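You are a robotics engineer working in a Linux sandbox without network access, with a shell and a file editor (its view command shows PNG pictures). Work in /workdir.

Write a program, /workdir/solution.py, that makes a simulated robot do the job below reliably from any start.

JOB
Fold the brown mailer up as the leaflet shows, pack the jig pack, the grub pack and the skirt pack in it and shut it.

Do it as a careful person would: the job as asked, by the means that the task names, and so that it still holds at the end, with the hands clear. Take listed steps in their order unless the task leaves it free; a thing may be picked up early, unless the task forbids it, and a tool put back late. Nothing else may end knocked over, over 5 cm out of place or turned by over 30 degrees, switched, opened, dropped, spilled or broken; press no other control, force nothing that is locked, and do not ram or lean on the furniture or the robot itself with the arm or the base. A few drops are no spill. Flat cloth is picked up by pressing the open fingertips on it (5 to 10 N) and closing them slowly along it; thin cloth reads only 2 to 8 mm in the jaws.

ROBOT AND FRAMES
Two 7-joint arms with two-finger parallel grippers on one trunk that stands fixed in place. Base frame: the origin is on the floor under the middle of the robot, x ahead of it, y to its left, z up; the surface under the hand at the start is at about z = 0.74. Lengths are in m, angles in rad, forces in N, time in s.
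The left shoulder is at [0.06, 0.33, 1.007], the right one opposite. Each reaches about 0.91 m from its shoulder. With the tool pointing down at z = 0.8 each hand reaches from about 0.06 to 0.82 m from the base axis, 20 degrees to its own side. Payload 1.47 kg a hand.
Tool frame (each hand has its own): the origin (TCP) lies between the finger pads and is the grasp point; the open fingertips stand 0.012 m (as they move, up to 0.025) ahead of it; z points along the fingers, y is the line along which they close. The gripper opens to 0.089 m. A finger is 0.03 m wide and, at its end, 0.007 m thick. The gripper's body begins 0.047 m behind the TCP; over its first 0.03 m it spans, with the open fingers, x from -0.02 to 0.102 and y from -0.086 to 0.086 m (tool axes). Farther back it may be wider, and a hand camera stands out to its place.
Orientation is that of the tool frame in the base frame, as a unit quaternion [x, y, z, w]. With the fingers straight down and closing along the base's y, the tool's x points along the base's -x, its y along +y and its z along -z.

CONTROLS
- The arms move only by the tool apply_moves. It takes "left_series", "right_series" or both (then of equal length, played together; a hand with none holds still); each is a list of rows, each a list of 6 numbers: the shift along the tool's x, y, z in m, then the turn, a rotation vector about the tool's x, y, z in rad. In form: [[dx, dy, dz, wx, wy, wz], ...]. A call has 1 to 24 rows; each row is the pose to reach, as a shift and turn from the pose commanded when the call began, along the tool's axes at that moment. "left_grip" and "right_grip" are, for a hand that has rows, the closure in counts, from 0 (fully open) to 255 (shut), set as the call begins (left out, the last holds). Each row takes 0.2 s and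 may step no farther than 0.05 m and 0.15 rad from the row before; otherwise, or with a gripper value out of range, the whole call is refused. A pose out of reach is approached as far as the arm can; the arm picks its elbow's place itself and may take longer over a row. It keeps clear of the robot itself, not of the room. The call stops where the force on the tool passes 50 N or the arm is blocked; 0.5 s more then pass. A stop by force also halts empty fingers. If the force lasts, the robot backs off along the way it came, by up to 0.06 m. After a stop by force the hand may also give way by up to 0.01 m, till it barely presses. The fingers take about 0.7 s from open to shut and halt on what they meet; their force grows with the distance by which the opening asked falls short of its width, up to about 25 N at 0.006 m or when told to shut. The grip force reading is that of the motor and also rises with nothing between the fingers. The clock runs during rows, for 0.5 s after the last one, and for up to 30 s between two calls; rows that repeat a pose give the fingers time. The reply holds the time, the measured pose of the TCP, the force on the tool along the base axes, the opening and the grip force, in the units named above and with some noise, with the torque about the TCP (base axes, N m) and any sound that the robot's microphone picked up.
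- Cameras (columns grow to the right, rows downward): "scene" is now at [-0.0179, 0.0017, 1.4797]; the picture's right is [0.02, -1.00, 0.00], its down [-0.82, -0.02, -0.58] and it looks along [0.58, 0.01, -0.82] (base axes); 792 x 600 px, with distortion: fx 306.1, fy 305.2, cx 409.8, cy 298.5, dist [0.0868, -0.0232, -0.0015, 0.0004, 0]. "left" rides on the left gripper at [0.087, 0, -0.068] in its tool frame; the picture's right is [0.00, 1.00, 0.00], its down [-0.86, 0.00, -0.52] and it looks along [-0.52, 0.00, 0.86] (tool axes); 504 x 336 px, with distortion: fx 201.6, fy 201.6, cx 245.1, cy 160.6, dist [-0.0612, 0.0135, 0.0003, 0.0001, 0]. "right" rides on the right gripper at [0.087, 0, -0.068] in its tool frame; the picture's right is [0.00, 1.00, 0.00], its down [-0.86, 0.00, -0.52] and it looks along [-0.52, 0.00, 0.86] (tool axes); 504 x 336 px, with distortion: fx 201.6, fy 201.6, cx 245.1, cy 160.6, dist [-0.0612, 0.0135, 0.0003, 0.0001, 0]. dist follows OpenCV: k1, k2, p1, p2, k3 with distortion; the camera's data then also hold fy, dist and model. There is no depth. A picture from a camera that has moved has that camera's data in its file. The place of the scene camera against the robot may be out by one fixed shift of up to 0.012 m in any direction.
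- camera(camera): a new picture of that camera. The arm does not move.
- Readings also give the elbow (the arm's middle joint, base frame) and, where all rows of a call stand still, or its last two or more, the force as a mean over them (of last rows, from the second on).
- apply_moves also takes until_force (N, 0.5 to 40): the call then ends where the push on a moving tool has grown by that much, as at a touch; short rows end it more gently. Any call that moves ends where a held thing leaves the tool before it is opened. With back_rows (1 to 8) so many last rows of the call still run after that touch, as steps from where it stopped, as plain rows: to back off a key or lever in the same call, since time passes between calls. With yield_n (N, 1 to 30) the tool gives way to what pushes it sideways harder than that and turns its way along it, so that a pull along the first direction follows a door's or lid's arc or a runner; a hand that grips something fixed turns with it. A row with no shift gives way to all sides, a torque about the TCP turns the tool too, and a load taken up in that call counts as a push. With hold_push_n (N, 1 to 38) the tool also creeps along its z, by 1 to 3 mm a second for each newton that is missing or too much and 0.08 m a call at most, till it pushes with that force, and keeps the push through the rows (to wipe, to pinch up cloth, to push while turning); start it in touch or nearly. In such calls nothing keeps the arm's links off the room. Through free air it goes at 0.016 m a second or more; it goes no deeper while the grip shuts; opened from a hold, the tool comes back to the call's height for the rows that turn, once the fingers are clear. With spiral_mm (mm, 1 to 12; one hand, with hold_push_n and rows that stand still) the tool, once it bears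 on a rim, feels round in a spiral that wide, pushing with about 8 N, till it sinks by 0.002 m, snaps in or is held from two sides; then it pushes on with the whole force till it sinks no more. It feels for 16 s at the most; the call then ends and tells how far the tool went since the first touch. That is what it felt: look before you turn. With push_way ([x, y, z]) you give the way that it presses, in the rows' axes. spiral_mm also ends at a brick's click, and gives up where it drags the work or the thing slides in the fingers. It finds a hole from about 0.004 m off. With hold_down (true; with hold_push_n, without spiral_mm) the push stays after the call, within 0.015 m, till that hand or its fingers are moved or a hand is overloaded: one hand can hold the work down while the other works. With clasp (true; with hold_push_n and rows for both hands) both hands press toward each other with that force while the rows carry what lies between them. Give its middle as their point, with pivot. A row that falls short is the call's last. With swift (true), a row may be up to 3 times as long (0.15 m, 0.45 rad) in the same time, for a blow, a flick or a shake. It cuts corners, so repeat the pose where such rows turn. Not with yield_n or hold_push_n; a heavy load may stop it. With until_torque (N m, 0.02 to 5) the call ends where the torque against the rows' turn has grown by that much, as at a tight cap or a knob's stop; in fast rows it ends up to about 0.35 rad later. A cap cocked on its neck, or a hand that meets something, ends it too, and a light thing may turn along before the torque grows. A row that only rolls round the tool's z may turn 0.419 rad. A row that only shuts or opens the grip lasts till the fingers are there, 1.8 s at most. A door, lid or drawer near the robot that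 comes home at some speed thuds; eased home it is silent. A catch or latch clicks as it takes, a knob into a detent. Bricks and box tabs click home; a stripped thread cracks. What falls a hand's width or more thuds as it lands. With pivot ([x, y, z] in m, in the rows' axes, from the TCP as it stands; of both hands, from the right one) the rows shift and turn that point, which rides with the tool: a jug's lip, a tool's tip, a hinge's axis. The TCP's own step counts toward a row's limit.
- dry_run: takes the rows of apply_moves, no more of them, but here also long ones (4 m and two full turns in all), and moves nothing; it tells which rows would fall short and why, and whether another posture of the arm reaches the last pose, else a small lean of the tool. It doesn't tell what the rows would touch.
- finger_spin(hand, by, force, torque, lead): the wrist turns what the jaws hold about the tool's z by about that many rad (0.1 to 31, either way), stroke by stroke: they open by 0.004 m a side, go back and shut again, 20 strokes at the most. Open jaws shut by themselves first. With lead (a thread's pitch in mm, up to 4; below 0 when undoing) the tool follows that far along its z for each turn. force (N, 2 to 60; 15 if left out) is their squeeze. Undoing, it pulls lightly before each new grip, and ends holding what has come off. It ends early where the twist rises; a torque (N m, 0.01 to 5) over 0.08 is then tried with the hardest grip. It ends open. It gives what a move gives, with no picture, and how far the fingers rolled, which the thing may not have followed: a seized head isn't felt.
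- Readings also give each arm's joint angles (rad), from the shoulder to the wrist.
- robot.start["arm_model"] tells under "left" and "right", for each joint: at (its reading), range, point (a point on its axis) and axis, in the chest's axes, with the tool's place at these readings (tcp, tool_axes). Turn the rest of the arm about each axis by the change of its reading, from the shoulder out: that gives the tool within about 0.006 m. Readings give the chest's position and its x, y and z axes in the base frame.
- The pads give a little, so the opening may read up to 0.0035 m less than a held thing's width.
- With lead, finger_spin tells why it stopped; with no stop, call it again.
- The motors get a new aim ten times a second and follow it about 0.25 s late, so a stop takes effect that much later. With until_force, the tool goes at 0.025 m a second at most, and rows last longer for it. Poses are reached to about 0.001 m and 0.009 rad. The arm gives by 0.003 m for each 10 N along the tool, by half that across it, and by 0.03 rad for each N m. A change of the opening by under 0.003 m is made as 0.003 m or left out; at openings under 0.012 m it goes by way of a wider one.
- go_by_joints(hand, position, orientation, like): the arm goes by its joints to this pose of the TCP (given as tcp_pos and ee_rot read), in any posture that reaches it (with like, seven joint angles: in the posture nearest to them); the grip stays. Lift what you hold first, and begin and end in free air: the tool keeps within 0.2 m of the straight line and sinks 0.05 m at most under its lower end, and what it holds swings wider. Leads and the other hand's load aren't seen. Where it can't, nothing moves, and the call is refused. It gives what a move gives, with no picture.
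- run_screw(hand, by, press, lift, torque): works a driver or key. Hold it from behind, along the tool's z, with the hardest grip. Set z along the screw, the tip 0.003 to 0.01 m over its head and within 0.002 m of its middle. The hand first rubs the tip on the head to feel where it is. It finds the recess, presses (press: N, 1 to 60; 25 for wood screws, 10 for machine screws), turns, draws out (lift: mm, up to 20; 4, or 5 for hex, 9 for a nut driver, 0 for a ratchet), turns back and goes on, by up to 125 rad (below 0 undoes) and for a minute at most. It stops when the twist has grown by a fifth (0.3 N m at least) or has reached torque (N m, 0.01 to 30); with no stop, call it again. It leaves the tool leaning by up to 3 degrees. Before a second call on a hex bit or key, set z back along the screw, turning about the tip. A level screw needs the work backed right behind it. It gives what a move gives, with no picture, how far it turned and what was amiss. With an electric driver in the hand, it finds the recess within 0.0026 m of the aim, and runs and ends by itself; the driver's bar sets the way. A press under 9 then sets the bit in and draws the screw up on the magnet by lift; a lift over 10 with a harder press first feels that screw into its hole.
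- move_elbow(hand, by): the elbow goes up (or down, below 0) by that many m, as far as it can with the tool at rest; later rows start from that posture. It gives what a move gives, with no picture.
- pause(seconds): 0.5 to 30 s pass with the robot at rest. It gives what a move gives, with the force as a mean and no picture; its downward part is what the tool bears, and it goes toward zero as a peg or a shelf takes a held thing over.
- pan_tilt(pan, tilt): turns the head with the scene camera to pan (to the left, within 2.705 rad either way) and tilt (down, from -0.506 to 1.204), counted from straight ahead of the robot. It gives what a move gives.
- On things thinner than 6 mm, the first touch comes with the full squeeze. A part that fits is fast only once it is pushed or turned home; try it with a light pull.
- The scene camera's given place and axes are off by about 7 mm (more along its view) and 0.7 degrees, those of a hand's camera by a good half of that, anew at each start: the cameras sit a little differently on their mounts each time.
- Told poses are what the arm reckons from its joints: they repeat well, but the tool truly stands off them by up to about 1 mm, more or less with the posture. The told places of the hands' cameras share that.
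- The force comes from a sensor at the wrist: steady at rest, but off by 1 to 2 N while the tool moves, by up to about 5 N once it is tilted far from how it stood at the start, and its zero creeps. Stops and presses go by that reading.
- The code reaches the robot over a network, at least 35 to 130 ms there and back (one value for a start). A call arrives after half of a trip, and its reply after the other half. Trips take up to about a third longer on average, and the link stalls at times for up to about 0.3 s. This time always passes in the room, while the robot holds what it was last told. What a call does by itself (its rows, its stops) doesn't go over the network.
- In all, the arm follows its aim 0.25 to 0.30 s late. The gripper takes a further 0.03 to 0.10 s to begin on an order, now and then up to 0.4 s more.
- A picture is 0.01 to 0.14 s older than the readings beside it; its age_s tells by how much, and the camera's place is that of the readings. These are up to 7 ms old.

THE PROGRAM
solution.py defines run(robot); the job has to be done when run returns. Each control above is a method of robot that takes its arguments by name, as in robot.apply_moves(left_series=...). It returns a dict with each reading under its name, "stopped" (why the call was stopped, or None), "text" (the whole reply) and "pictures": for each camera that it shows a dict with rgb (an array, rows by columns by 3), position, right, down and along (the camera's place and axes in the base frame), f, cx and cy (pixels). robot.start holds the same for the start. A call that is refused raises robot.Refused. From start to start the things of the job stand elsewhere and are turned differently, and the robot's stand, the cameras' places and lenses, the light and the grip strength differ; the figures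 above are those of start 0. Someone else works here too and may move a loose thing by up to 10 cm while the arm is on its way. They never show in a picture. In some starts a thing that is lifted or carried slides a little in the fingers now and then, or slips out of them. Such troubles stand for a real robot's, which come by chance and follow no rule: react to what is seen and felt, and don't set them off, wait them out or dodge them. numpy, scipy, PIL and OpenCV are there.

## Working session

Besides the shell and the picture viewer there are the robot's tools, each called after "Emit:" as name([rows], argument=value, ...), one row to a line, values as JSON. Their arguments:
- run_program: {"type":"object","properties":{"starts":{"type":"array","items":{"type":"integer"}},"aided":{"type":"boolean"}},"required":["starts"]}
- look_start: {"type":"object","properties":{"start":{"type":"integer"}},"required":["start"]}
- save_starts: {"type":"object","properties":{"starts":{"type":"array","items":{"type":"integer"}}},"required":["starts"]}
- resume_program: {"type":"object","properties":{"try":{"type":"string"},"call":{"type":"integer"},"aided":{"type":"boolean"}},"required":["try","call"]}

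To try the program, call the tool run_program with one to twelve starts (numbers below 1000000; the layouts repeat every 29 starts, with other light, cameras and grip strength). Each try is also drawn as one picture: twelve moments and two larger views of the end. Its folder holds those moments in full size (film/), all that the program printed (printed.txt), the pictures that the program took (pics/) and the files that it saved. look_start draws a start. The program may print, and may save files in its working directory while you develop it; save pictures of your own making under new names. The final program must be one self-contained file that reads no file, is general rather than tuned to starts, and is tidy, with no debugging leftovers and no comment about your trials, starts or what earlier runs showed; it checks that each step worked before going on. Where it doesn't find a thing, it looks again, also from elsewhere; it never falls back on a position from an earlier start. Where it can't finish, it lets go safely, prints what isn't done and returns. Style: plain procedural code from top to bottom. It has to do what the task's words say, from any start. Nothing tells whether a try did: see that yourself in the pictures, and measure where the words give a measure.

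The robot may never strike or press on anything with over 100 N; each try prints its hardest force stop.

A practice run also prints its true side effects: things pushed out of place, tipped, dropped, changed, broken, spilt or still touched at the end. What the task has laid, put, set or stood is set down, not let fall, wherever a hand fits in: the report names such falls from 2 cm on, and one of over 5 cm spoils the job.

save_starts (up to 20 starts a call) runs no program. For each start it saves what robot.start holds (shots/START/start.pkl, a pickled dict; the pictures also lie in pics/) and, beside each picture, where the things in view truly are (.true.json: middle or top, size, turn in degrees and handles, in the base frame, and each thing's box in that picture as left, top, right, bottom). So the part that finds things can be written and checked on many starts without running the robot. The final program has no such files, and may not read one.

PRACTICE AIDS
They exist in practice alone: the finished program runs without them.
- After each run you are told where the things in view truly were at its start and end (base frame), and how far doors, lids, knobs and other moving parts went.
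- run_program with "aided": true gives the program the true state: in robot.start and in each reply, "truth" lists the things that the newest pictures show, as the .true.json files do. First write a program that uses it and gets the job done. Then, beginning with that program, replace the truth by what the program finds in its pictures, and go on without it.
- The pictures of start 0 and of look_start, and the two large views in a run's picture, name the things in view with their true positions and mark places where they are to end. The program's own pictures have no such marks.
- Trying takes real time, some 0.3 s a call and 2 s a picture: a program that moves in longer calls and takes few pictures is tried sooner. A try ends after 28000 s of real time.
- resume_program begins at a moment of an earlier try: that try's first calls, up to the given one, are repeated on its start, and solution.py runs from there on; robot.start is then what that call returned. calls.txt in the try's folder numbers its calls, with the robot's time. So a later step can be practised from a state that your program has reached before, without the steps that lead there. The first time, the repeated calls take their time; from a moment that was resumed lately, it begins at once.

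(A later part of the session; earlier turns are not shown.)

Emit:
run_program(starts=[0,5,8,9,11,13,14,15,16,18], aided=true)

```text
start 0: the program ran to its end; ended at 903 s after 575 calls; force stops 0; side effects: none; picture: runs/058_start0/film.png
truly, at the start (base frame, m): brown mailer middle [0.48, 0.195, 0.741], turned -107.0 degrees; jig pack middle [0.478, -0.304, 0.76], turned -36.0 degrees; brown mailer inside top [0.484, 0.194, 0.743], turned -107.0 degrees; grub pack middle [0.521, -0.237, 0.76], turned -33.0 degrees; skirt pack middle [0.565, -0.17, 0.76], turned -30.0 degrees; order board middle [0.521, -0.237, 0.746], turned -33.0 degrees; brown mailer right inner wall middle [0.414, -0.019, 0.741], turned to 0.0 degrees (shut 90.0, open 0.0); brown mailer right wall top middle [0.426, 0.018, 0.741], turned to 0.0 degrees (shut 90.0, open 0.0); brown mailer front wall middle [0.382, 0.225, 0.741], turned to 0.0 degrees (shut 90.0, open 0.0); brown mailer right outer wall middle [0.438, 0.056, 0.741], turned to 0.0 degrees (shut 90.0, open 0.0); brown mailer right back ear middle [0.538, 0.036, 0.741], turned to 0.0 degrees (shut 90.0, open 0.0); brown mailer right front ear middle [0.343, 0.096, 0.741], turned to -0.0 degrees (shut 90.0, open 0.0); brown mailer left front ear middle [0.422, 0.354, 0.741], turned to -0.0 degrees (shut 90.0, open 0.0); brown mailer back wall middle [0.579, 0.165, 0.741], turned to -0.0 degrees (shut 90.0, open 0.0); brown mailer left outer wall middle [0.522, 0.334, 0.741], turned to 0.0 degrees (shut 90.0, open 0.0); brown mailer right lid wing middle [0.64, 0.016, 0.741], turned to 0.0 degrees (shut 90.0, open 0.0)
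truly, at the end (base frame, m): brown mailer right wall top middle [0.475, 0.048, 0.815], turned to 82.1 degrees (shut 90.0, open 0.0); brown mailer left wall top middle [0.481, 0.258, 0.815], turned to 84.4 degrees (shut 90.0, open 0.0); brown mailer right lid wing middle [0.476, 0.055, 0.785], turned to 89.2 degrees (shut 90.0, open 0.0); brown mailer right outer wall middle [0.475, 0.044, 0.778], turned to 89.7 degrees (shut 90.0, open 0.0); brown mailer right inner wall middle [0.475, 0.051, 0.779], turned to 97.3 degrees (shut 90.0, open 0.0); brown mailer left lid wing middle [0.481, 0.25, 0.785], turned to 89.2 degrees (shut 90.0, open 0.0); brown mailer left outer wall middle [0.481, 0.261, 0.778], turned to 89.7 degrees (shut 90.0, open 0.0); brown mailer left inner wall middle [0.481, 0.254, 0.779], turned to 95.0 degrees (shut 90.0, open 0.0); brown mailer lid middle [0.478, 0.153, 0.812], turned to 90.9 degrees (shut 90.0, open 0.0); brown mailer back wall middle [0.544, 0.151, 0.778], turned to 91.0 degrees (shut 90.0, open 0.0); brown mailer front wall middle [0.411, 0.155, 0.778], turned to 89.5 degrees (shut 90.0, open 0.0); order board middle [0.521, -0.237, 0.746], turned -33.0 degrees
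truly, parts that move: brown mailer right inner wall turns from 90 (shut) to 0 (open) degrees: 0 at the start, -0.3 to 110.7 on the way, 97.3 at the end; brown mailer right wall top turns from 90 (shut) to 0 (open) degrees: 0 at the start, -0.5 to 98.8 on the way, 82.1 at the end; brown mailer front wall turns from 90 (shut) to 0 (open) degrees: 0 at the start, 0 to 143.3 on the way, 89.5 at the end; brown mailer right outer wall turns from 90 (shut) to 0 (open) degrees: 0 at the start, -2.2 to 90.3 on the way, 89.7 at the end; brown mailer right back ear turns from 90 (shut) to 0 (open) degrees: 0 at the start, -16.1 to 156.1 on the way, 89.6 at the end; brown mailer right front ear turns from 90 (shut) to 0 (open) degrees: -0 at the start, -18.5 to 162.1 on the way, 89.6 at the end; brown mailer left front ear turns from 90 (shut) to 0 (open) degrees: -0 at the start, -18.5 to 161.2 on the way, 89.6 at the end; brown mailer back wall turns from 90 (shut) to 0 (open) degrees: -0 at the start, -0 to 143.4 on the way, 91 at the end
The mailer is folded, packed and shut.

start 5: the program ran to its end; ended at 783 s after 519 calls; force stops 0; side effects: none; picture: runs/058_start5/film.png
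truly, at the start (base frame, m): brown mailer middle [0.426, 0.17, 0.741], turned -90.0 degrees; jig pack middle [0.594, -0.285, 0.76], turned 54.0 degrees; brown mailer inside top [0.43, 0.17, 0.743], turned -90.0 degrees; grub pack middle [0.527, -0.242, 0.76], turned 57.0 degrees; skirt pack middle [0.46, -0.198, 0.76], turned 60.0 degrees; order board middle [0.527, -0.242, 0.746], turned 57.0 degrees; brown mailer right inner wall middle [0.426, -0.054, 0.741], turned to 0.0 degrees (shut 90.0, open 0.0); brown mailer right wall top middle [0.426, -0.015, 0.741], turned to 0.0 degrees (shut 90.0, open 0.0); brown mailer back wall middle [0.529, 0.17, 0.741], turned to -0.0 degrees (shut 90.0, open 0.0); brown mailer front wall middle [0.323, 0.17, 0.741], turned to 0.0 degrees (shut 90.0, open 0.0); brown mailer right outer wall middle [0.426, 0.025, 0.741], turned to 0.0 degrees (shut 90.0, open 0.0); brown mailer left outer wall middle [0.426, 0.315, 0.741], turned to 0.0 degrees (shut 90.0, open 0.0); brown mailer right back ear middle [0.528, 0.035, 0.741], turned to 0.0 degrees (shut 90.0, open 0.0); brown mailer left back ear middle [0.528, 0.305, 0.741], turned to 0.0 degrees (shut 90.0, open 0.0); brown mailer right front ear middle [0.324, 0.035, 0.741], turned to -0.0 degrees (shut 90.0, open 0.0); brown mailer left front ear middle [0.324, 0.305, 0.741], turned to -0.0 degrees (shut 90.0, open 0.0)
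truly, at the end (base frame, m): brown mailer right wall top middle [0.471, 0.045, 0.815], turned to 83.6 degrees (shut 90.0, open 0.0); brown mailer left wall top middle [0.477, 0.255, 0.815], turned to 84.4 degrees (shut 90.0, open 0.0); brown mailer right lid wing middle [0.472, 0.053, 0.785], turned to 89.2 degrees (shut 90.0, open 0.0); brown mailer right outer wall middle [0.471, 0.042, 0.778], turned to 89.7 degrees (shut 90.0, open 0.0); brown mailer right inner wall middle [0.471, 0.049, 0.779], turned to 95.8 degrees (shut 90.0, open 0.0); brown mailer left lid wing middle [0.477, 0.247, 0.785], turned to 89.2 degrees (shut 90.0, open 0.0); brown mailer left outer wall middle [0.477, 0.259, 0.778], turned to 89.7 degrees (shut 90.0, open 0.0); brown mailer left inner wall middle [0.476, 0.252, 0.779], turned to 95.0 degrees (shut 90.0, open 0.0); brown mailer lid middle [0.474, 0.15, 0.812], turned to 90.9 degrees (shut 90.0, open 0.0); brown mailer back wall middle [0.54, 0.149, 0.778], turned to 91.0 degrees (shut 90.0, open 0.0); brown mailer front wall middle [0.407, 0.152, 0.778], turned to 89.5 degrees (shut 90.0, open 0.0); order board middle [0.527, -0.242, 0.746], turned 57.0 degrees; blue t-shirt middle [0.654, 0.687, 0.77], its own corners (two of the hem, then the upper outer ends) [[0.688, 0.8, 0.743], [0.596, 0.692, 0.742], [0.611, 0.678, 0.754], [0.729, 0.726, 0.741]], the middle of its top edge [0.625, 0.624, 0.745], 19% lying open
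truly, parts that move: brown mailer right inner wall turns from 90 (shut) to 0 (open) degrees: 0 at the start, -0.2 to 109.5 on the way, 95.8 at the end; brown mailer right wall top turns from 90 (shut) to 0 (open) degrees: 0 at the start, -0.3 to 97.9 on the way, 83.6 at the end; brown mailer back wall turns from 90 (shut) to 0 (open) degrees: -0 at the start, -0 to 134.2 on the way, 91 at the end; brown mailer front wall turns from 90 (shut) to 0 (open) degrees: 0 at the start, 0 to 140.2 on the way, 89.5 at the end; brown mailer right outer wall turns from 90 (shut) to 0 (open) degrees: 0 at the start, -2.3 to 90.3 on the way, 89.7 at the end; brown mailer left outer wall turns from 90 (shut) to 0 (open) degrees: 0 at the start, 0 to 90 on the way, 89.7 at the end; brown mailer right back ear turns from 90 (shut) to 0 (open) degrees: 0 at the start, -0.2 to 150.7 on the way, 89.6 at the end; brown mailer left back ear turns from 90 (shut) to 0 (open) degrees: 0 at the start, -0.3 to 154.5 on the way, 89.6 at the end
The mailer is folded, packed and shut.

start 8: the program ran to its end; ended at 481 s after 308 calls; force stops 0; side effects: none; picture: runs/058_start8/film.png
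truly, at the start (base frame, m): brown mailer middle [0.526, 0.17, 0.741], turned -90.0 degrees; jig pack middle [0.52, -0.333, 0.76], turned 21.0 degrees; brown mailer inside top [0.53, 0.17, 0.743], turned -90.0 degrees; grub pack middle [0.486, -0.261, 0.76], turned 25.0 degrees; skirt pack middle [0.453, -0.188, 0.76], turned 28.0 degrees; brown mailer front wall middle [0.423, 0.17, 0.741], turned to 0.0 degrees (shut 90.0, open 0.0); order board middle [0.486, -0.261, 0.746], turned 25.0 degrees; brown mailer right front ear middle [0.424, 0.035, 0.741], turned to -0.0 degrees (shut 90.0, open 0.0); brown mailer left front ear middle [0.424, 0.305, 0.741], turned to -0.0 degrees (shut 90.0, open 0.0); brown mailer right outer wall middle [0.526, 0.025, 0.741], turned to 0.0 degrees (shut 90.0, open 0.0); brown mailer left outer wall middle [0.526, 0.315, 0.741], turned to 0.0 degrees (shut 90.0, open 0.0); brown mailer right inner wall middle [0.526, -0.054, 0.741], turned to 0.0 degrees (shut 90.0, open 0.0); brown mailer back wall middle [0.629, 0.17, 0.741], turned to -0.0 degrees (shut 90.0, open 0.0); brown mailer right wall top middle [0.526, -0.015, 0.741], turned to 0.0 degrees (shut 90.0, open 0.0); brown mailer left wall top middle [0.526, 0.355, 0.741], turned to 0.0 degrees (shut 90.0, open 0.0); brown mailer right back ear middle [0.628, 0.035, 0.741], turned to 0.0 degrees (shut 90.0, open 0.0)
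truly, at the end (base frame, m): brown mailer middle [0.459, 0.147, 0.741], turned -90.0 degrees; jig pack middle [0.52, -0.333, 0.76], turned 21.0 degrees; brown mailer inside top [0.463, 0.147, 0.743], turned -90.0 degrees; grub pack middle [0.486, -0.261, 0.76], turned 25.0 degrees; skirt pack middle [0.453, -0.188, 0.76], turned 28.0 degrees; brown mailer right lid wing middle [0.526, 0.023, 0.88], turned to 0.9 degrees (shut 90.0, open 0.0); brown mailer tuck flap middle [0.526, 0.147, 0.977], turned to 0.0 degrees (shut 90.0, open 0.0); brown mailer left lid wing middle [0.526, 0.272, 0.88], turned to -0.0 degrees (shut 90.0, open 0.0); brown mailer right wall top middle [0.459, 0.042, 0.815], turned to 80.8 degrees (shut 90.0, open 0.0); brown mailer lid middle [0.526, 0.147, 0.879], turned to 0.2 degrees (shut 90.0, open 0.0); brown mailer left wall top middle [0.459, 0.252, 0.815], turned to 84.1 degrees (shut 90.0, open 0.0); brown mailer right outer wall middle [0.459, 0.038, 0.778], turned to 89.7 degrees (shut 90.0, open 0.0); brown mailer right inner wall middle [0.459, 0.046, 0.78], turned to 98.5 degrees (shut 90.0, open 0.0); brown mailer left outer wall middle [0.459, 0.255, 0.778], turned to 89.7 degrees (shut 90.0, open 0.0); brown mailer left inner wall middle [0.459, 0.248, 0.779], turned to 95.3 degrees (shut 90.0, open 0.0); brown mailer left back ear middle [0.495, 0.252, 0.777], turned to 89.6 degrees (shut 90.0, open 0.0)
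truly, parts that move: brown mailer front wall turns from 90 (shut) to 0 (open) degrees: 0 at the start, 0 to 141.3 on the way, 90.1 at the end; brown mailer right front ear turns from 90 (shut) to 0 (open) degrees: -0 at the start, -12.8 to 163.9 on the way, 89.6 at the end; brown mailer left front ear turns from 90 (shut) to 0 (open) degrees: -0 at the start, -12.8 to 165.1 on the way, 89.6 at the end; brown mailer right outer wall turns from 90 (shut) to 0 (open) degrees: 0 at the start, -2.3 to 90.3 on the way, 89.7 at the end; brown mailer left outer wall turns from 90 (shut) to 0 (open) degrees: 0 at the start, 0 to 90.3 on the way, 89.7 at the end; brown mailer right inner wall turns from 90 (shut) to 0 (open) degrees: 0 at the start, -0.1 to 109.5 on the way, 98.5 at the end; brown mailer back wall turns from 90 (shut) to 0 (open) degrees: -0 at the start, -0 to 143 on the way, 89.8 at the end; brown mailer right wall top turns from 90 (shut) to 0 (open) degrees: 0 at the start, -0.3 to 98.6 on the way, 80.8 at the end
Stopped, as it found no way there; nothing moved. Not done: folding the mailer up, packing, shutting the lid.

start 9: the program crashed; ended at 620 s after 416 calls; force stops 0; side effects: none; picture: runs/058_start9/film.png
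truly, at the start (base frame, m): brown mailer middle [0.573, 0.24, 0.741], turned -78.0 degrees; jig pack middle [0.682, -0.175, 0.76], turned -175.0 degrees; brown mailer inside top [0.577, 0.241, 0.743], turned -78.0 degrees; grub pack middle [0.694, -0.254, 0.76], turned -172.0 degrees; skirt pack middle [0.705, -0.334, 0.76], turned -168.0 degrees; brown mailer front wall middle [0.472, 0.219, 0.741], turned to 0.0 degrees (shut 90.0, open 0.0); brown mailer left front ear middle [0.446, 0.352, 0.741], turned to -0.0 degrees (shut 90.0, open 0.0); brown mailer right front ear middle [0.501, 0.087, 0.741], turned to -0.0 degrees (shut 90.0, open 0.0); brown mailer left outer wall middle [0.543, 0.382, 0.741], turned to 0.0 degrees (shut 90.0, open 0.0); brown mailer right outer wall middle [0.602, 0.098, 0.741], turned to 0.0 degrees (shut 90.0, open 0.0); brown mailer left wall top middle [0.535, 0.421, 0.741], turned to 0.0 degrees (shut 90.0, open 0.0); brown mailer back wall middle [0.674, 0.261, 0.741], turned to -0.0 degrees (shut 90.0, open 0.0); brown mailer right wall top middle [0.61, 0.059, 0.741], turned to 0.0 degrees (shut 90.0, open 0.0); brown mailer left inner wall middle [0.527, 0.46, 0.741], turned to 0.0 degrees (shut 90.0, open 0.0); brown mailer left back ear middle [0.645, 0.393, 0.741], turned to 0.0 degrees (shut 90.0, open 0.0); brown mailer right inner wall middle [0.618, 0.021, 0.741], turned to 0.0 degrees (shut 90.0, open 0.0)
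truly, at the end (base frame, m): brown mailer middle [0.503, 0.151, 0.741], turned -90.0 degrees; jig pack middle [0.512, 0.208, 0.751], turned -1.0 degrees; brown mailer inside top [0.507, 0.151, 0.743], turned -90.0 degrees; grub pack middle [0.511, 0.092, 0.751], turned 0.0 degrees; skirt pack middle [0.672, -0.255, 0.76], turned -132.0 degrees; order board middle [0.694, -0.254, 0.746], turned -172.0 degrees; brown mailer left lid wing middle [0.57, 0.276, 0.88], turned to -0.2 degrees (shut 90.0, open 0.0); brown mailer tuck flap middle [0.57, 0.151, 0.977], turned to -0.1 degrees (shut 90.0, open 0.0); brown mailer left wall top middle [0.503, 0.256, 0.815], turned to 84.3 degrees (shut 90.0, open 0.0); brown mailer right lid wing middle [0.569, 0.026, 0.88], turned to 0.9 degrees (shut 90.0, open 0.0); brown mailer left outer wall middle [0.503, 0.26, 0.778], turned to 89.7 degrees (shut 90.0, open 0.0); brown mailer lid middle [0.57, 0.151, 0.879], turned to 0.2 degrees (shut 90.0, open 0.0); brown mailer left inner wall middle [0.503, 0.252, 0.779], turned to 95.1 degrees (shut 90.0, open 0.0); brown mailer right wall top middle [0.502, 0.046, 0.815], turned to 82.2 degrees (shut 90.0, open 0.0); brown mailer right outer wall middle [0.502, 0.043, 0.778], turned to 89.7 degrees (shut 90.0, open 0.0); brown mailer right inner wall middle [0.502, 0.05, 0.779], turned to 97.1 degrees (shut 90.0, open 0.0)
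truly, parts that move: brown mailer front wall turns from 90 (shut) to 0 (open) degrees: 0 at the start, 0 to 142.5 on the way, 90.2 at the end; brown mailer left front ear turns from 90 (shut) to 0 (open) degrees: -0 at the start, -16.4 to 162.7 on the way, 89.6 at the end; brown mailer right front ear turns from 90 (shut) to 0 (open) degrees: -0 at the start, -16.4 to 162.1 on the way, 89.6 at the end; brown mailer left outer wall turns from 90 (shut) to 0 (open) degrees: 0 at the start, -0.1 to 90.1 on the way, 89.7 at the end; brown mailer right outer wall turns from 90 (shut) to 0 (open) degrees: 0 at the start, -2 to 90.3 on the way, 89.7 at the end; brown mailer left wall top turns from 90 (shut) to 0 (open) degrees: 0 at the start, 0 to 98.4 on the way, 84.3 at the end; brown mailer back wall turns from 90 (shut) to 0 (open) degrees: -0 at the start, -0 to 133.9 on the way, 89.7 at the end; brown mailer right wall top turns from 90 (shut) to 0 (open) degrees: 0 at the start, -0.2 to 98.2 on the way, 82.2 at the end
Trying again to pack the grub pack: no pack is between the fingers
Traceback (most recent call last):
  File "solution.py", line 1469, in run
    try: main(robot)
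         ~~~~^^^^^^^
  File "solution.py", line 1475, in main
    whole(Count(robot))
    ~~~~~^^^^^^^^^^^^^^
  File "solution.py", line 1381, in run
    steps[0][1]()
    ~~~~~~~~~~~^^
  File "solution.py", line 1346, in fill
    persist(f'pack the {name} pack', lambda: put_pack(name), {}, lambda: stowed(name))
    ~~~~~~~^^^^^^^^^^^^^^^^^^^^^^^^^^^^^^^^^^^^^^^^^^^^^^^^^^^^^^^^^^^^^^^^^^^^^^^^^^^
  File "solution.py", line 1307, in persist
    step()
    ~~~~^^
  File "solution.py", line 1346, in <lambda>
    persist(f'pack the {name} pack', lambda: put_pack(name), {}, lambda: stowed(name))
                                             ~~~~~~~~^^^^^^
  File "solution.py", line 1286, in put_pack
    swing(-1, beside())
    ~~~~~^^^^^^^^^^^^^^
  File "solution.py", line 187, in swing
    take(reply, [s])
    ~~~~^^^^^^^^^^^^
  File "solution.py", line 122, in take
    return int(re.search(r'row (\d+)', why).group(1))
               ^^^^^^^^^^^^^^^^^^^^^^^^^^^^^^^^^^
AttributeError: 'NoneType' object has no attribute 'group'

start 11: the program ran to its end; ended at 862 s after 553 calls; force stops 0; side effects: none; picture: runs/058_start11/film.png
truly, at the start (base frame, m): brown mailer middle [0.459, 0.086, 0.741], turned -60.0 degrees; jig pack middle [0.32, -0.223, 0.76], turned -107.0 degrees; brown mailer inside top [0.462, 0.088, 0.743], turned -60.0 degrees; grub pack middle [0.398, -0.241, 0.76], turned -103.0 degrees; skirt pack middle [0.475, -0.26, 0.76], turned -100.0 degrees; order board middle [0.398, -0.241, 0.746], turned -103.0 degrees; brown mailer right front ear middle [0.44, -0.082, 0.741], turned to -0.0 degrees (shut 90.0, open 0.0); brown mailer right inner wall middle [0.572, -0.107, 0.741], turned to 0.0 degrees (shut 90.0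, open 0.0); brown mailer right wall top middle [0.553, -0.073, 0.741], turned to 0.0 degrees (shut 90.0, open 0.0); brown mailer right outer wall middle [0.532, -0.039, 0.741], turned to 0.0 degrees (shut 90.0, open 0.0); brown mailer front wall middle [0.37, 0.034, 0.741], turned to 0.0 degrees (shut 90.0, open 0.0); brown mailer left front ear middle [0.303, 0.151, 0.741], turned to -0.0 degrees (shut 90.0, open 0.0); brown mailer left outer wall middle [0.386, 0.211, 0.741], turned to 0.0 degrees (shut 90.0, open 0.0); brown mailer back wall middle [0.548, 0.138, 0.741], turned to -0.0 degrees (shut 90.0, open 0.0); brown mailer left wall top middle [0.365, 0.246, 0.741], turned to 0.0 degrees (shut 90.0, open 0.0); brown mailer right back ear middle [0.615, 0.021, 0.741], turned to 0.0 degrees (shut 90.0, open 0.0)
truly, at the end (base frame, m): brown mailer right wall top middle [0.479, 0.044, 0.815], turned to 83.5 degrees (shut 90.0, open 0.0); brown mailer left wall top middle [0.479, 0.254, 0.815], turned to 83.9 degrees (shut 90.0, open 0.0); brown mailer right lid wing middle [0.479, 0.052, 0.785], turned to 89.2 degrees (shut 90.0, open 0.0); brown mailer right outer wall middle [0.479, 0.041, 0.778], turned to 89.7 degrees (shut 90.0, open 0.0); brown mailer right inner wall middle [0.479, 0.048, 0.779], turned to 95.9 degrees (shut 90.0, open 0.0); brown mailer left lid wing middle [0.48, 0.246, 0.785], turned to 89.2 degrees (shut 90.0, open 0.0); brown mailer left outer wall middle [0.479, 0.258, 0.778], turned to 89.7 degrees (shut 90.0, open 0.0); brown mailer left inner wall middle [0.479, 0.25, 0.779], turned to 95.5 degrees (shut 90.0, open 0.0); brown mailer lid middle [0.479, 0.149, 0.812], turned to 90.9 degrees (shut 90.0, open 0.0); brown mailer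 back wall middle [0.545, 0.149, 0.778], turned to 91.0 degrees (shut 90.0, open 0.0); brown mailer front wall middle [0.412, 0.149, 0.778], turned to 89.5 degrees (shut 90.0, open 0.0); order board middle [0.398, -0.241, 0.746], turned -103.0 degrees; blue t-shirt middle [0.653, 0.687, 0.77], its own corners (two of the hem, then the upper outer ends) [[0.688, 0.8, 0.743], [0.596, 0.692, 0.742], [0.611, 0.679, 0.754], [0.728, 0.726, 0.741]], the middle of its top edge [0.625, 0.625, 0.745], 19% lying open
truly, parts that move: brown mailer right front ear turns from 90 (shut) to 0 (open) degrees: -0 at the start, -14.9 to 160.3 on the way, 89.6 at the end; brown mailer right inner wall turns from 90 (shut) to 0 (open) degrees: 0 at the start, -0.1 to 109.6 on the way, 95.9 at the end; brown mailer right wall top turns from 90 (shut) to 0 (open) degrees: 0 at the start, -0.2 to 98.6 on the way, 83.5 at the end; brown mailer right outer wall turns from 90 (shut) to 0 (open) degrees: 0 at the start, -2.1 to 90.3 on the way, 89.7 at the end; brown mailer front wall turns from 90 (shut) to 0 (open) degrees: 0 at the start, 0 to 142.3 on the way, 89.5 at the end; brown mailer left front ear turns from 90 (shut) to 0 (open) degrees: -0 at the start, -14.9 to 162.9 on the way, 89.6 at the end; brown mailer left outer wall turns from 90 (shut) to 0 (open) degrees: 0 at the start, 0 to 90 on the way, 89.7 at the end; brown mailer back wall turns from 90 (shut) to 0 (open) degrees: -0 at the start, -0 to 143 on the way, 91 at the end
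The mailer is folded, packed and shut.

start 13: the program ran to its end; ended at 852 s after 580 calls; force stops 0; side effects: none; picture: runs/058_start13/film.png
truly, at the start (base frame, m): brown mailer middle [0.476, 0.12, 0.741], turned -90.0 degrees; jig pack middle [0.424, -0.219, 0.76], turned -162.0 degrees; brown mailer inside top [0.48, 0.12, 0.743], turned -90.0 degrees; grub pack middle [0.453, -0.294, 0.76], turned -159.0 degrees; skirt pack middle [0.481, -0.369, 0.76], turned -156.0 degrees; brown mailer front wall middle [0.373, 0.12, 0.741], turned to 0.0 degrees (shut 90.0, open 0.0); brown mailer right outer wall middle [0.476, -0.025, 0.741], turned to 0.0 degrees (shut 90.0, open 0.0); brown mailer back wall middle [0.579, 0.12, 0.741], turned to -0.0 degrees (shut 90.0, open 0.0); brown mailer right front ear middle [0.374, -0.015, 0.741], turned to -0.0 degrees (shut 90.0, open 0.0); order board middle [0.453, -0.294, 0.746], turned -159.0 degrees; brown mailer right wall top middle [0.476, -0.065, 0.741], turned to 0.0 degrees (shut 90.0, open 0.0); brown mailer right back ear middle [0.578, -0.015, 0.741], turned to 0.0 degrees (shut 90.0, open 0.0); brown mailer left outer wall middle [0.476, 0.265, 0.741], turned to 0.0 degrees (shut 90.0, open 0.0); brown mailer left front ear middle [0.374, 0.255, 0.741], turned to -0.0 degrees (shut 90.0, open 0.0); brown mailer right inner wall middle [0.476, -0.104, 0.741], turned to 0.0 degrees (shut 90.0, open 0.0); brown mailer left back ear middle [0.578, 0.255, 0.741], turned to 0.0 degrees (shut 90.0, open 0.0)
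truly, at the end (base frame, m): brown mailer right wall top middle [0.471, 0.044, 0.815], turned to 83.5 degrees (shut 90.0, open 0.0); brown mailer left wall top middle [0.474, 0.255, 0.815], turned to 83.7 degrees (shut 90.0, open 0.0); brown mailer right lid wing middle [0.472, 0.052, 0.784], turned to 89.2 degrees (shut 90.0, open 0.0); brown mailer right outer wall middle [0.471, 0.041, 0.778], turned to 89.7 degrees (shut 90.0, open 0.0); brown mailer right inner wall middle [0.471, 0.048, 0.779], turned to 95.9 degrees (shut 90.0, open 0.0); brown mailer left lid wing middle [0.475, 0.247, 0.784], turned to 89.2 degrees (shut 90.0, open 0.0); brown mailer left outer wall middle [0.474, 0.258, 0.778], turned to 89.7 degrees (shut 90.0, open 0.0); brown mailer left inner wall middle [0.474, 0.251, 0.779], turned to 95.7 degrees (shut 90.0, open 0.0); brown mailer lid middle [0.473, 0.15, 0.812], turned to 91.4 degrees (shut 90.0, open 0.0); brown mailer back wall middle [0.539, 0.149, 0.778], turned to 91.0 degrees (shut 90.0, open 0.0); brown mailer front wall middle [0.406, 0.15, 0.778], turned to 89.5 degrees (shut 90.0, open 0.0); order board middle [0.453, -0.294, 0.746], turned -159.0 degrees; blue t-shirt middle [0.703, 0.637, 0.77], its own corners (two of the hem, then the upper outer ends) [[0.738, 0.75, 0.743], [0.646, 0.642, 0.742], [0.661, 0.629, 0.754], [0.778, 0.676, 0.741]], the middle of its top edge [0.675, 0.575, 0.745], 19% lying open
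truly, parts that move: brown mailer front wall turns from 90 (shut) to 0 (open) degrees: 0 at the start, 0 to 142.1 on the way, 89.5 at the end; brown mailer right outer wall turns from 90 (shut) to 0 (open) degrees: 0 at the start, -2.3 to 90.3 on the way, 89.7 at the end; brown mailer back wall turns from 90 (shut) to 0 (open) degrees: -0 at the start, -0.1 to 142.9 on the way, 91 at the end; brown mailer right front ear turns from 90 (shut) to 0 (open) degrees: -0 at the start, -14.5 to 165.5 on the way, 89.6 at the end; brown mailer right wall top turns from 90 (shut) to 0 (open) degrees: 0 at the start, -0.4 to 97.9 on the way, 83.5 at the end; brown mailer right back ear turns from 90 (shut) to 0 (open) degrees: 0 at the start, -14.5 to 154.6 on the way, 89.6 at the end; brown mailer left outer wall turns from 90 (shut) to 0 (open) degrees: 0 at the start, 0 to 90 on the way, 89.7 at the end; brown mailer left front ear turns from 90 (shut) to 0 (open) degrees: -0 at the start, -14.5 to 164.5 on the way, 89.6 at the end
The mailer is folded, packed and shut.

start 14: the program ran to its end; ended at 811 s after 538 calls; force stops 0; side effects: none; picture: runs/058_start14/film.png
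truly, at the start (base frame, m): brown mailer middle [0.602, 0.224, 0.741], turned -144.0 degrees; jig pack middle [0.506, -0.274, 0.76], turned -84.0 degrees; brown mailer inside top [0.604, 0.221, 0.743], turned -144.0 degrees; grub pack middle [0.585, -0.261, 0.76], turned -81.0 degrees; skirt pack middle [0.664, -0.248, 0.76], turned -77.0 degrees; brown mailer right wall top middle [0.451, 0.117, 0.741], turned to 0.0 degrees (shut 90.0, open 0.0); brown mailer right inner wall middle [0.42, 0.094, 0.741], turned to 0.0 degrees (shut 90.0, open 0.0); brown mailer right outer wall middle [0.484, 0.14, 0.741], turned to 0.0 degrees (shut 90.0, open 0.0); order board middle [0.585, -0.261, 0.746], turned -81.0 degrees; brown mailer right front ear middle [0.433, 0.228, 0.741], turned to -0.0 degrees (shut 90.0, open 0.0); brown mailer right back ear middle [0.551, 0.063, 0.741], turned to 0.0 degrees (shut 90.0, open 0.0); brown mailer front wall middle [0.542, 0.308, 0.741], turned to 0.0 degrees (shut 90.0, open 0.0); brown mailer back wall middle [0.662, 0.14, 0.741], turned to -0.0 degrees (shut 90.0, open 0.0); brown mailer right lid wing middle [0.62, -0.015, 0.741], turned to 0.0 degrees (shut 90.0, open 0.0); brown mailer lid middle [0.721, 0.058, 0.741], turned to 0.0 degrees (shut 90.0, open 0.0); brown mailer left outer wall middle [0.72, 0.308, 0.741], turned to 0.0 degrees (shut 90.0, open 0.0)
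truly, at the end (base frame, m): brown mailer right wall top middle [0.474, 0.043, 0.815], turned to 84.8 degrees (shut 90.0, open 0.0); brown mailer left wall top middle [0.478, 0.254, 0.815], turned to 84.8 degrees (shut 90.0, open 0.0); brown mailer right lid wing middle [0.475, 0.051, 0.784], turned to 89.2 degrees (shut 90.0, open 0.0); brown mailer right outer wall middle [0.474, 0.04, 0.778], turned to 89.7 degrees (shut 90.0, open 0.0); brown mailer right inner wall middle [0.474, 0.047, 0.779], turned to 94.6 degrees (shut 90.0, open 0.0); brown mailer left lid wing middle [0.478, 0.246, 0.784], turned to 89.2 degrees (shut 90.0, open 0.0); brown mailer left outer wall middle [0.478, 0.257, 0.778], turned to 89.7 degrees (shut 90.0, open 0.0); brown mailer left inner wall middle [0.478, 0.25, 0.779], turned to 94.6 degrees (shut 90.0, open 0.0); brown mailer lid middle [0.476, 0.149, 0.812], turned to 91.4 degrees (shut 90.0, open 0.0); brown mailer back wall middle [0.542, 0.147, 0.778], turned to 91.0 degrees (shut 90.0, open 0.0); brown mailer front wall middle [0.409, 0.15, 0.778], turned to 89.5 degrees (shut 90.0, open 0.0); order board middle [0.585, -0.261, 0.746], turned -81.0 degrees
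truly, parts that move: brown mailer right wall top turns from 90 (shut) to 0 (open) degrees: 0 at the start, -0.5 to 98.9 on the way, 84.8 at the end; brown mailer right inner wall turns from 90 (shut) to 0 (open) degrees: 0 at the start, -0.3 to 109.3 on the way, 94.6 at the end; brown mailer right outer wall turns from 90 (shut) to 0 (open) degrees: 0 at the start, -2.2 to 90.3 on the way, 89.7 at the end; brown mailer right front ear turns from 90 (shut) to 0 (open) degrees: -0 at the start, -17.3 to 161.7 on the way, 89.6 at the end; brown mailer right back ear turns from 90 (shut) to 0 (open) degrees: 0 at the start, -6 to 154.8 on the way, 89.6 at the end; brown mailer front wall turns from 90 (shut) to 0 (open) degrees: 0 at the start, 0 to 142.9 on the way, 89.5 at the end; brown mailer back wall turns from 90 (shut) to 0 (open) degrees: -0 at the start, -0 to 138.5 on the way, 91 at the end; brown mailer right lid wing turns from 90 (shut) to 0 (open) degrees: 0 at the start, -0.2 to 96.6 on the way, 89.2 at the end
The mailer is folded, packed and shut.

start 15: the program ran to its end; ended at 824 s after 550 calls; force stops 0; side effects: none; picture: runs/058_start15/film.png
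truly, at the start (base frame, m): brown mailer middle [0.461, 0.234, 0.741], turned -61.0 degrees; jig pack middle [0.556, -0.248, 0.76], turned 79.0 degrees; brown mailer inside top [0.464, 0.236, 0.743], turned -61.0 degrees; grub pack middle [0.477, -0.237, 0.76], turned 82.0 degrees; skirt pack middle [0.398, -0.226, 0.76], turned 85.0 degrees; brown mailer back wall middle [0.551, 0.284, 0.741], turned to -0.0 degrees (shut 90.0, open 0.0); brown mailer front wall middle [0.371, 0.184, 0.741], turned to 0.0 degrees (shut 90.0, open 0.0); brown mailer left outer wall middle [0.39, 0.361, 0.741], turned to 0.0 degrees (shut 90.0, open 0.0); order board middle [0.477, -0.237, 0.746], turned 82.0 degrees; brown mailer right outer wall middle [0.532, 0.107, 0.741], turned to 0.0 degrees (shut 90.0, open 0.0); brown mailer left back ear middle [0.484, 0.401, 0.741], turned to 0.0 degrees (shut 90.0, open 0.0); brown mailer right back ear middle [0.616, 0.165, 0.741], turned to 0.0 degrees (shut 90.0, open 0.0); brown mailer left front ear middle [0.306, 0.303, 0.741], turned to -0.0 degrees (shut 90.0, open 0.0); brown mailer left wall top middle [0.371, 0.396, 0.741], turned to 0.0 degrees (shut 90.0, open 0.0); brown mailer right front ear middle [0.438, 0.067, 0.741], turned to -0.0 degrees (shut 90.0, open 0.0); brown mailer lid middle [0.64, 0.333, 0.741], turned to 0.0 degrees (shut 90.0, open 0.0)
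truly, at the end (base frame, m): brown mailer right wall top middle [0.471, 0.045, 0.815], turned to 82.8 degrees (shut 90.0, open 0.0); brown mailer left wall top middle [0.476, 0.255, 0.815], turned to 83.8 degrees (shut 90.0, open 0.0); brown mailer right lid wing middle [0.471, 0.052, 0.785], turned to 89.2 degrees (shut 90.0, open 0.0); brown mailer right outer wall middle [0.471, 0.041, 0.778], turned to 89.7 degrees (shut 90.0, open 0.0); brown mailer right inner wall middle [0.471, 0.048, 0.779], turned to 96.6 degrees (shut 90.0, open 0.0); brown mailer left lid wing middle [0.476, 0.247, 0.785], turned to 89.2 degrees (shut 90.0, open 0.0); brown mailer left outer wall middle [0.476, 0.258, 0.778], turned to 89.7 degrees (shut 90.0, open 0.0); brown mailer left inner wall middle [0.476, 0.251, 0.779], turned to 95.6 degrees (shut 90.0, open 0.0); brown mailer lid middle [0.474, 0.15, 0.812], turned to 90.9 degrees (shut 90.0, open 0.0); brown mailer back wall middle [0.539, 0.148, 0.778], turned to 91.0 degrees (shut 90.0, open 0.0); brown mailer front wall middle [0.406, 0.151, 0.778], turned to 89.4 degrees (shut 90.0, open 0.0); order board middle [0.477, -0.237, 0.746], turned 82.0 degrees; blue t-shirt middle [0.654, 0.687, 0.77], its own corners (two of the hem, then the upper outer ends) [[0.688, 0.8, 0.743], [0.596, 0.692, 0.742], [0.611, 0.678, 0.754], [0.729, 0.726, 0.741]], the middle of its top edge [0.625, 0.624, 0.745], 19% lying open
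truly, parts that move: brown mailer back wall turns from 90 (shut) to 0 (open) degrees: -0 at the start, -0 to 143.3 on the way, 91 at the end; brown mailer front wall turns from 90 (shut) to 0 (open) degrees: 0 at the start, 0 to 143.4 on the way, 89.4 at the end; brown mailer left outer wall turns from 90 (shut) to 0 (open) degrees: 0 at the start, 0 to 90.3 on the way, 89.7 at the end; brown mailer right outer wall turns from 90 (shut) to 0 (open) degrees: 0 at the start, -2.2 to 90.3 on the way, 89.7 at the end; brown mailer left back ear turns from 90 (shut) to 0 (open) degrees: 0 at the start, -15.9 to 155.6 on the way, 89.6 at the end; brown mailer right back ear turns from 90 (shut) to 0 (open) degrees: 0 at the start, -15.9 to 155.6 on the way, 89.6 at the end; brown mailer left front ear turns from 90 (shut) to 0 (open) degrees: -0 at the start, -18.7 to 161 on the way, 89.6 at the end; brown mailer left wall top turns from 90 (shut) to 0 (open) degrees: 0 at the start, 0 to 98.9 on the way, 83.8 at the end
The mailer is folded, packed and shut.

start 16: the program ran to its end; ended at 793 s after 514 calls; force stops 0; side effects: none; picture: runs/058_start16/film.png
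truly, at the start (base frame, m): brown mailer middle [0.526, 0.17, 0.741], turned -90.0 degrees; jig pack middle [0.481, -0.319, 0.76], turned -35.0 degrees; brown mailer inside top [0.53, 0.17, 0.743], turned -90.0 degrees; grub pack middle [0.523, -0.251, 0.76], turned -32.0 degrees; skirt pack middle [0.566, -0.183, 0.76], turned -29.0 degrees; order board middle [0.523, -0.251, 0.746], turned -32.0 degrees; brown mailer right inner wall middle [0.526, -0.054, 0.741], turned to 0.0 degrees (shut 90.0, open 0.0); brown mailer right wall top middle [0.526, -0.015, 0.741], turned to 0.0 degrees (shut 90.0, open 0.0); brown mailer right outer wall middle [0.526, 0.025, 0.741], turned to 0.0 degrees (shut 90.0, open 0.0); brown mailer front wall middle [0.423, 0.17, 0.741], turned to 0.0 degrees (shut 90.0, open 0.0); brown mailer right front ear middle [0.424, 0.035, 0.741], turned to -0.0 degrees (shut 90.0, open 0.0); brown mailer right back ear middle [0.628, 0.035, 0.741], turned to 0.0 degrees (shut 90.0, open 0.0); brown mailer left front ear middle [0.424, 0.305, 0.741], turned to -0.0 degrees (shut 90.0, open 0.0); brown mailer right lid wing middle [0.731, 0.045, 0.741], turned to 0.0 degrees (shut 90.0, open 0.0); brown mailer left outer wall middle [0.526, 0.315, 0.741], turned to 0.0 degrees (shut 90.0, open 0.0); brown mailer back wall middle [0.629, 0.17, 0.741], turned to -0.0 degrees (shut 90.0, open 0.0)
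truly, at the end (base frame, m): brown mailer right wall top middle [0.469, 0.046, 0.815], turned to 84.5 degrees (shut 90.0, open 0.0); brown mailer left wall top middle [0.479, 0.256, 0.815], turned to 84.5 degrees (shut 90.0, open 0.0); brown mailer right lid wing middle [0.47, 0.054, 0.784], turned to 89.2 degrees (shut 90.0, open 0.0); brown mailer right outer wall middle [0.469, 0.042, 0.778], turned to 89.7 degrees (shut 90.0, open 0.0); brown mailer right inner wall middle [0.469, 0.05, 0.779], turned to 94.9 degrees (shut 90.0, open 0.0); brown mailer left lid wing middle [0.479, 0.248, 0.784], turned to 89.2 degrees (shut 90.0, open 0.0); brown mailer left outer wall middle [0.479, 0.259, 0.778], turned to 89.7 degrees (shut 90.0, open 0.0); brown mailer left inner wall middle [0.478, 0.252, 0.779], turned to 94.9 degrees (shut 90.0, open 0.0); brown mailer lid middle [0.474, 0.151, 0.812], turned to 91.5 degrees (shut 90.0, open 0.0); brown mailer back wall middle [0.54, 0.148, 0.778], turned to 91.0 degrees (shut 90.0, open 0.0); brown mailer front wall middle [0.407, 0.154, 0.778], turned to 89.5 degrees (shut 90.0, open 0.0); order board middle [0.523, -0.251, 0.746], turned -32.0 degrees
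truly, parts that move: brown mailer right inner wall turns from 90 (shut) to 0 (open) degrees: 0 at the start, -0.3 to 109.1 on the way, 94.9 at the end; brown mailer right wall top turns from 90 (shut) to 0 (open) degrees: 0 at the start, -0.5 to 99 on the way, 84.5 at the end; brown mailer right outer wall turns from 90 (shut) to 0 (open) degrees: 0 at the start, -2.2 to 90.3 on the way, 89.7 at the end; brown mailer front wall turns from 90 (shut) to 0 (open) degrees: 0 at the start, 0 to 142 on the way, 89.5 at the end; brown mailer right front ear turns from 90 (shut) to 0 (open) degrees: -0 at the start, -14.4 to 164.7 on the way, 89.6 at the end; brown mailer right back ear turns from 90 (shut) to 0 (open) degrees: 0 at the start, -9.6 to 154.7 on the way, 89.6 at the end; brown mailer left front ear turns from 90 (shut) to 0 (open) degrees: -0 at the start, -14.4 to 162.6 on the way, 89.6 at the end; brown mailer right lid wing turns from 90 (shut) to 0 (open) degrees: 0 at the start, 0 to 94.4 on the way, 89.2 at the end
The mailer is folded, packed and shut.

start 18: the program ran to its end; ended at 214 s after 149 calls; force stops 1, the hardest at 50 N; side effects: none; picture: runs/058_start18/film.png
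truly, at the start (base frame, m): brown mailer middle [0.481, 0.194, 0.741], turned -116.0 degrees; jig pack middle [0.479, -0.32, 0.76], turned 18.0 degrees; brown mailer inside top [0.485, 0.192, 0.743], turned -116.0 degrees; grub pack middle [0.45, -0.246, 0.76], turned 21.0 degrees; skirt pack middle [0.42, -0.172, 0.76], turned 25.0 degrees; order board middle [0.45, -0.246, 0.746], turned 21.0 degrees; brown mailer front wall middle [0.389, 0.239, 0.741], turned to 0.0 degrees (shut 90.0, open 0.0); brown mailer left outer wall middle [0.545, 0.324, 0.741], turned to 0.0 degrees (shut 90.0, open 0.0); brown mailer back wall middle [0.574, 0.148, 0.741], turned to -0.0 degrees (shut 90.0, open 0.0); brown mailer left front ear middle [0.449, 0.36, 0.741], turned to -0.0 degrees (shut 90.0, open 0.0); brown mailer left wall top middle [0.563, 0.36, 0.741], turned to 0.0 degrees (shut 90.0, open 0.0); brown mailer left back ear middle [0.632, 0.27, 0.741], turned to 0.0 degrees (shut 90.0, open 0.0); brown mailer right outer wall middle [0.417, 0.064, 0.741], turned to 0.0 degrees (shut 90.0, open 0.0); brown mailer right front ear middle [0.33, 0.118, 0.741], turned to -0.0 degrees (shut 90.0, open 0.0); brown mailer left inner wall middle [0.58, 0.395, 0.741], turned to 0.0 degrees (shut 90.0, open 0.0); brown mailer right back ear middle [0.513, 0.028, 0.741], turned to 0.0 degrees (shut 90.0, open 0.0)
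truly, at the end (base frame, m): brown mailer middle [0.441, 0.141, 0.768], turned -61.0 degrees; jig pack middle [0.479, -0.32, 0.76], turned 18.0 degrees; brown mailer inside top [0.444, 0.143, 0.767], turned -61.0 degrees; grub pack middle [0.45, -0.246, 0.76], turned 21.0 degrees; skirt pack middle [0.42, -0.172, 0.76], turned 25.0 degrees; brown mailer right front ear middle [0.457, -0.005, 0.828], turned to -0.9 degrees (shut 90.0, open 0.0); brown mailer front wall middle [0.392, 0.114, 0.829], turned to 76.7 degrees (shut 90.0, open 0.0); brown mailer right wall top middle [0.53, -0.021, 0.768], turned to 0.9 degrees (shut 90.0, open 0.0); brown mailer right inner wall middle [0.549, -0.055, 0.77], turned to 1.0 degrees (shut 90.0, open 0.0); brown mailer right outer wall middle [0.511, 0.014, 0.768], turned to 0.4 degrees (shut 90.0, open 0.0); brown mailer left front ear middle [0.327, 0.232, 0.828], turned to -0.9 degrees (shut 90.0, open 0.0); brown mailer left back ear middle [0.46, 0.305, 0.742], turned to 0.1 degrees (shut 90.0, open 0.0); brown mailer left lid wing middle [0.556, 0.346, 0.743], turned to 0.9 degrees (shut 90.0, open 0.0); brown mailer left wall top middle [0.352, 0.303, 0.768], turned to -0.0 degrees (shut 90.0, open 0.0); brown mailer left inner wall middle [0.333, 0.337, 0.768], turned to -0.1 degrees (shut 90.0, open 0.0); brown mailer left outer wall middle [0.371, 0.268, 0.768], turned to 0.0 degrees (shut 90.0, open 0.0)
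truly, parts that move: brown mailer front wall turns from 90 (shut) to 0 (open) degrees: 0 at the start, 0 to 141.4 on the way, 76.7 at the end; brown mailer left outer wall turns from 90 (shut) to 0 (open) degrees: 0 at the start, 0 to 0.1 on the way, 0 at the end; brown mailer back wall turns from 90 (shut) to 0 (open) degrees: -0 at the start, -0 to 70 on the way, 23.4 at the end; brown mailer left front ear turns from 90 (shut) to 0 (open) degrees: -0 at the start, -13 to -0 on the way, -0.9 at the end; brown mailer left wall top turns from 90 (shut) to 0 (open) degrees: 0 at the start, 0 to 0.2 on the way, -0 at the end; brown mailer left back ear turns from 90 (shut) to 0 (open) degrees: 0 at the start, 0 to 0.1 on the way, 0.1 at the end; brown mailer right outer wall turns from 90 (shut) to 0 (open) degrees: 0 at the start, 0 to 2 on the way, 0.4 at the end; brown mailer right front ear turns from 90 (shut) to 0 (open) degrees: -0 at the start, -13 to -0 on the way, -0.9 at the end
Trying again to raise the back wall: stopped in row 19 (right hand): the force on the tool passed its limit at 50 N (the readings are from after the stop); the commanded pose is now the measured one
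Trying again to raise the back wall: the mailer could not be pressed down
Stopped, as the mailer could not be made out. Not done: folding the mailer up, packing, shutting the lid.
```

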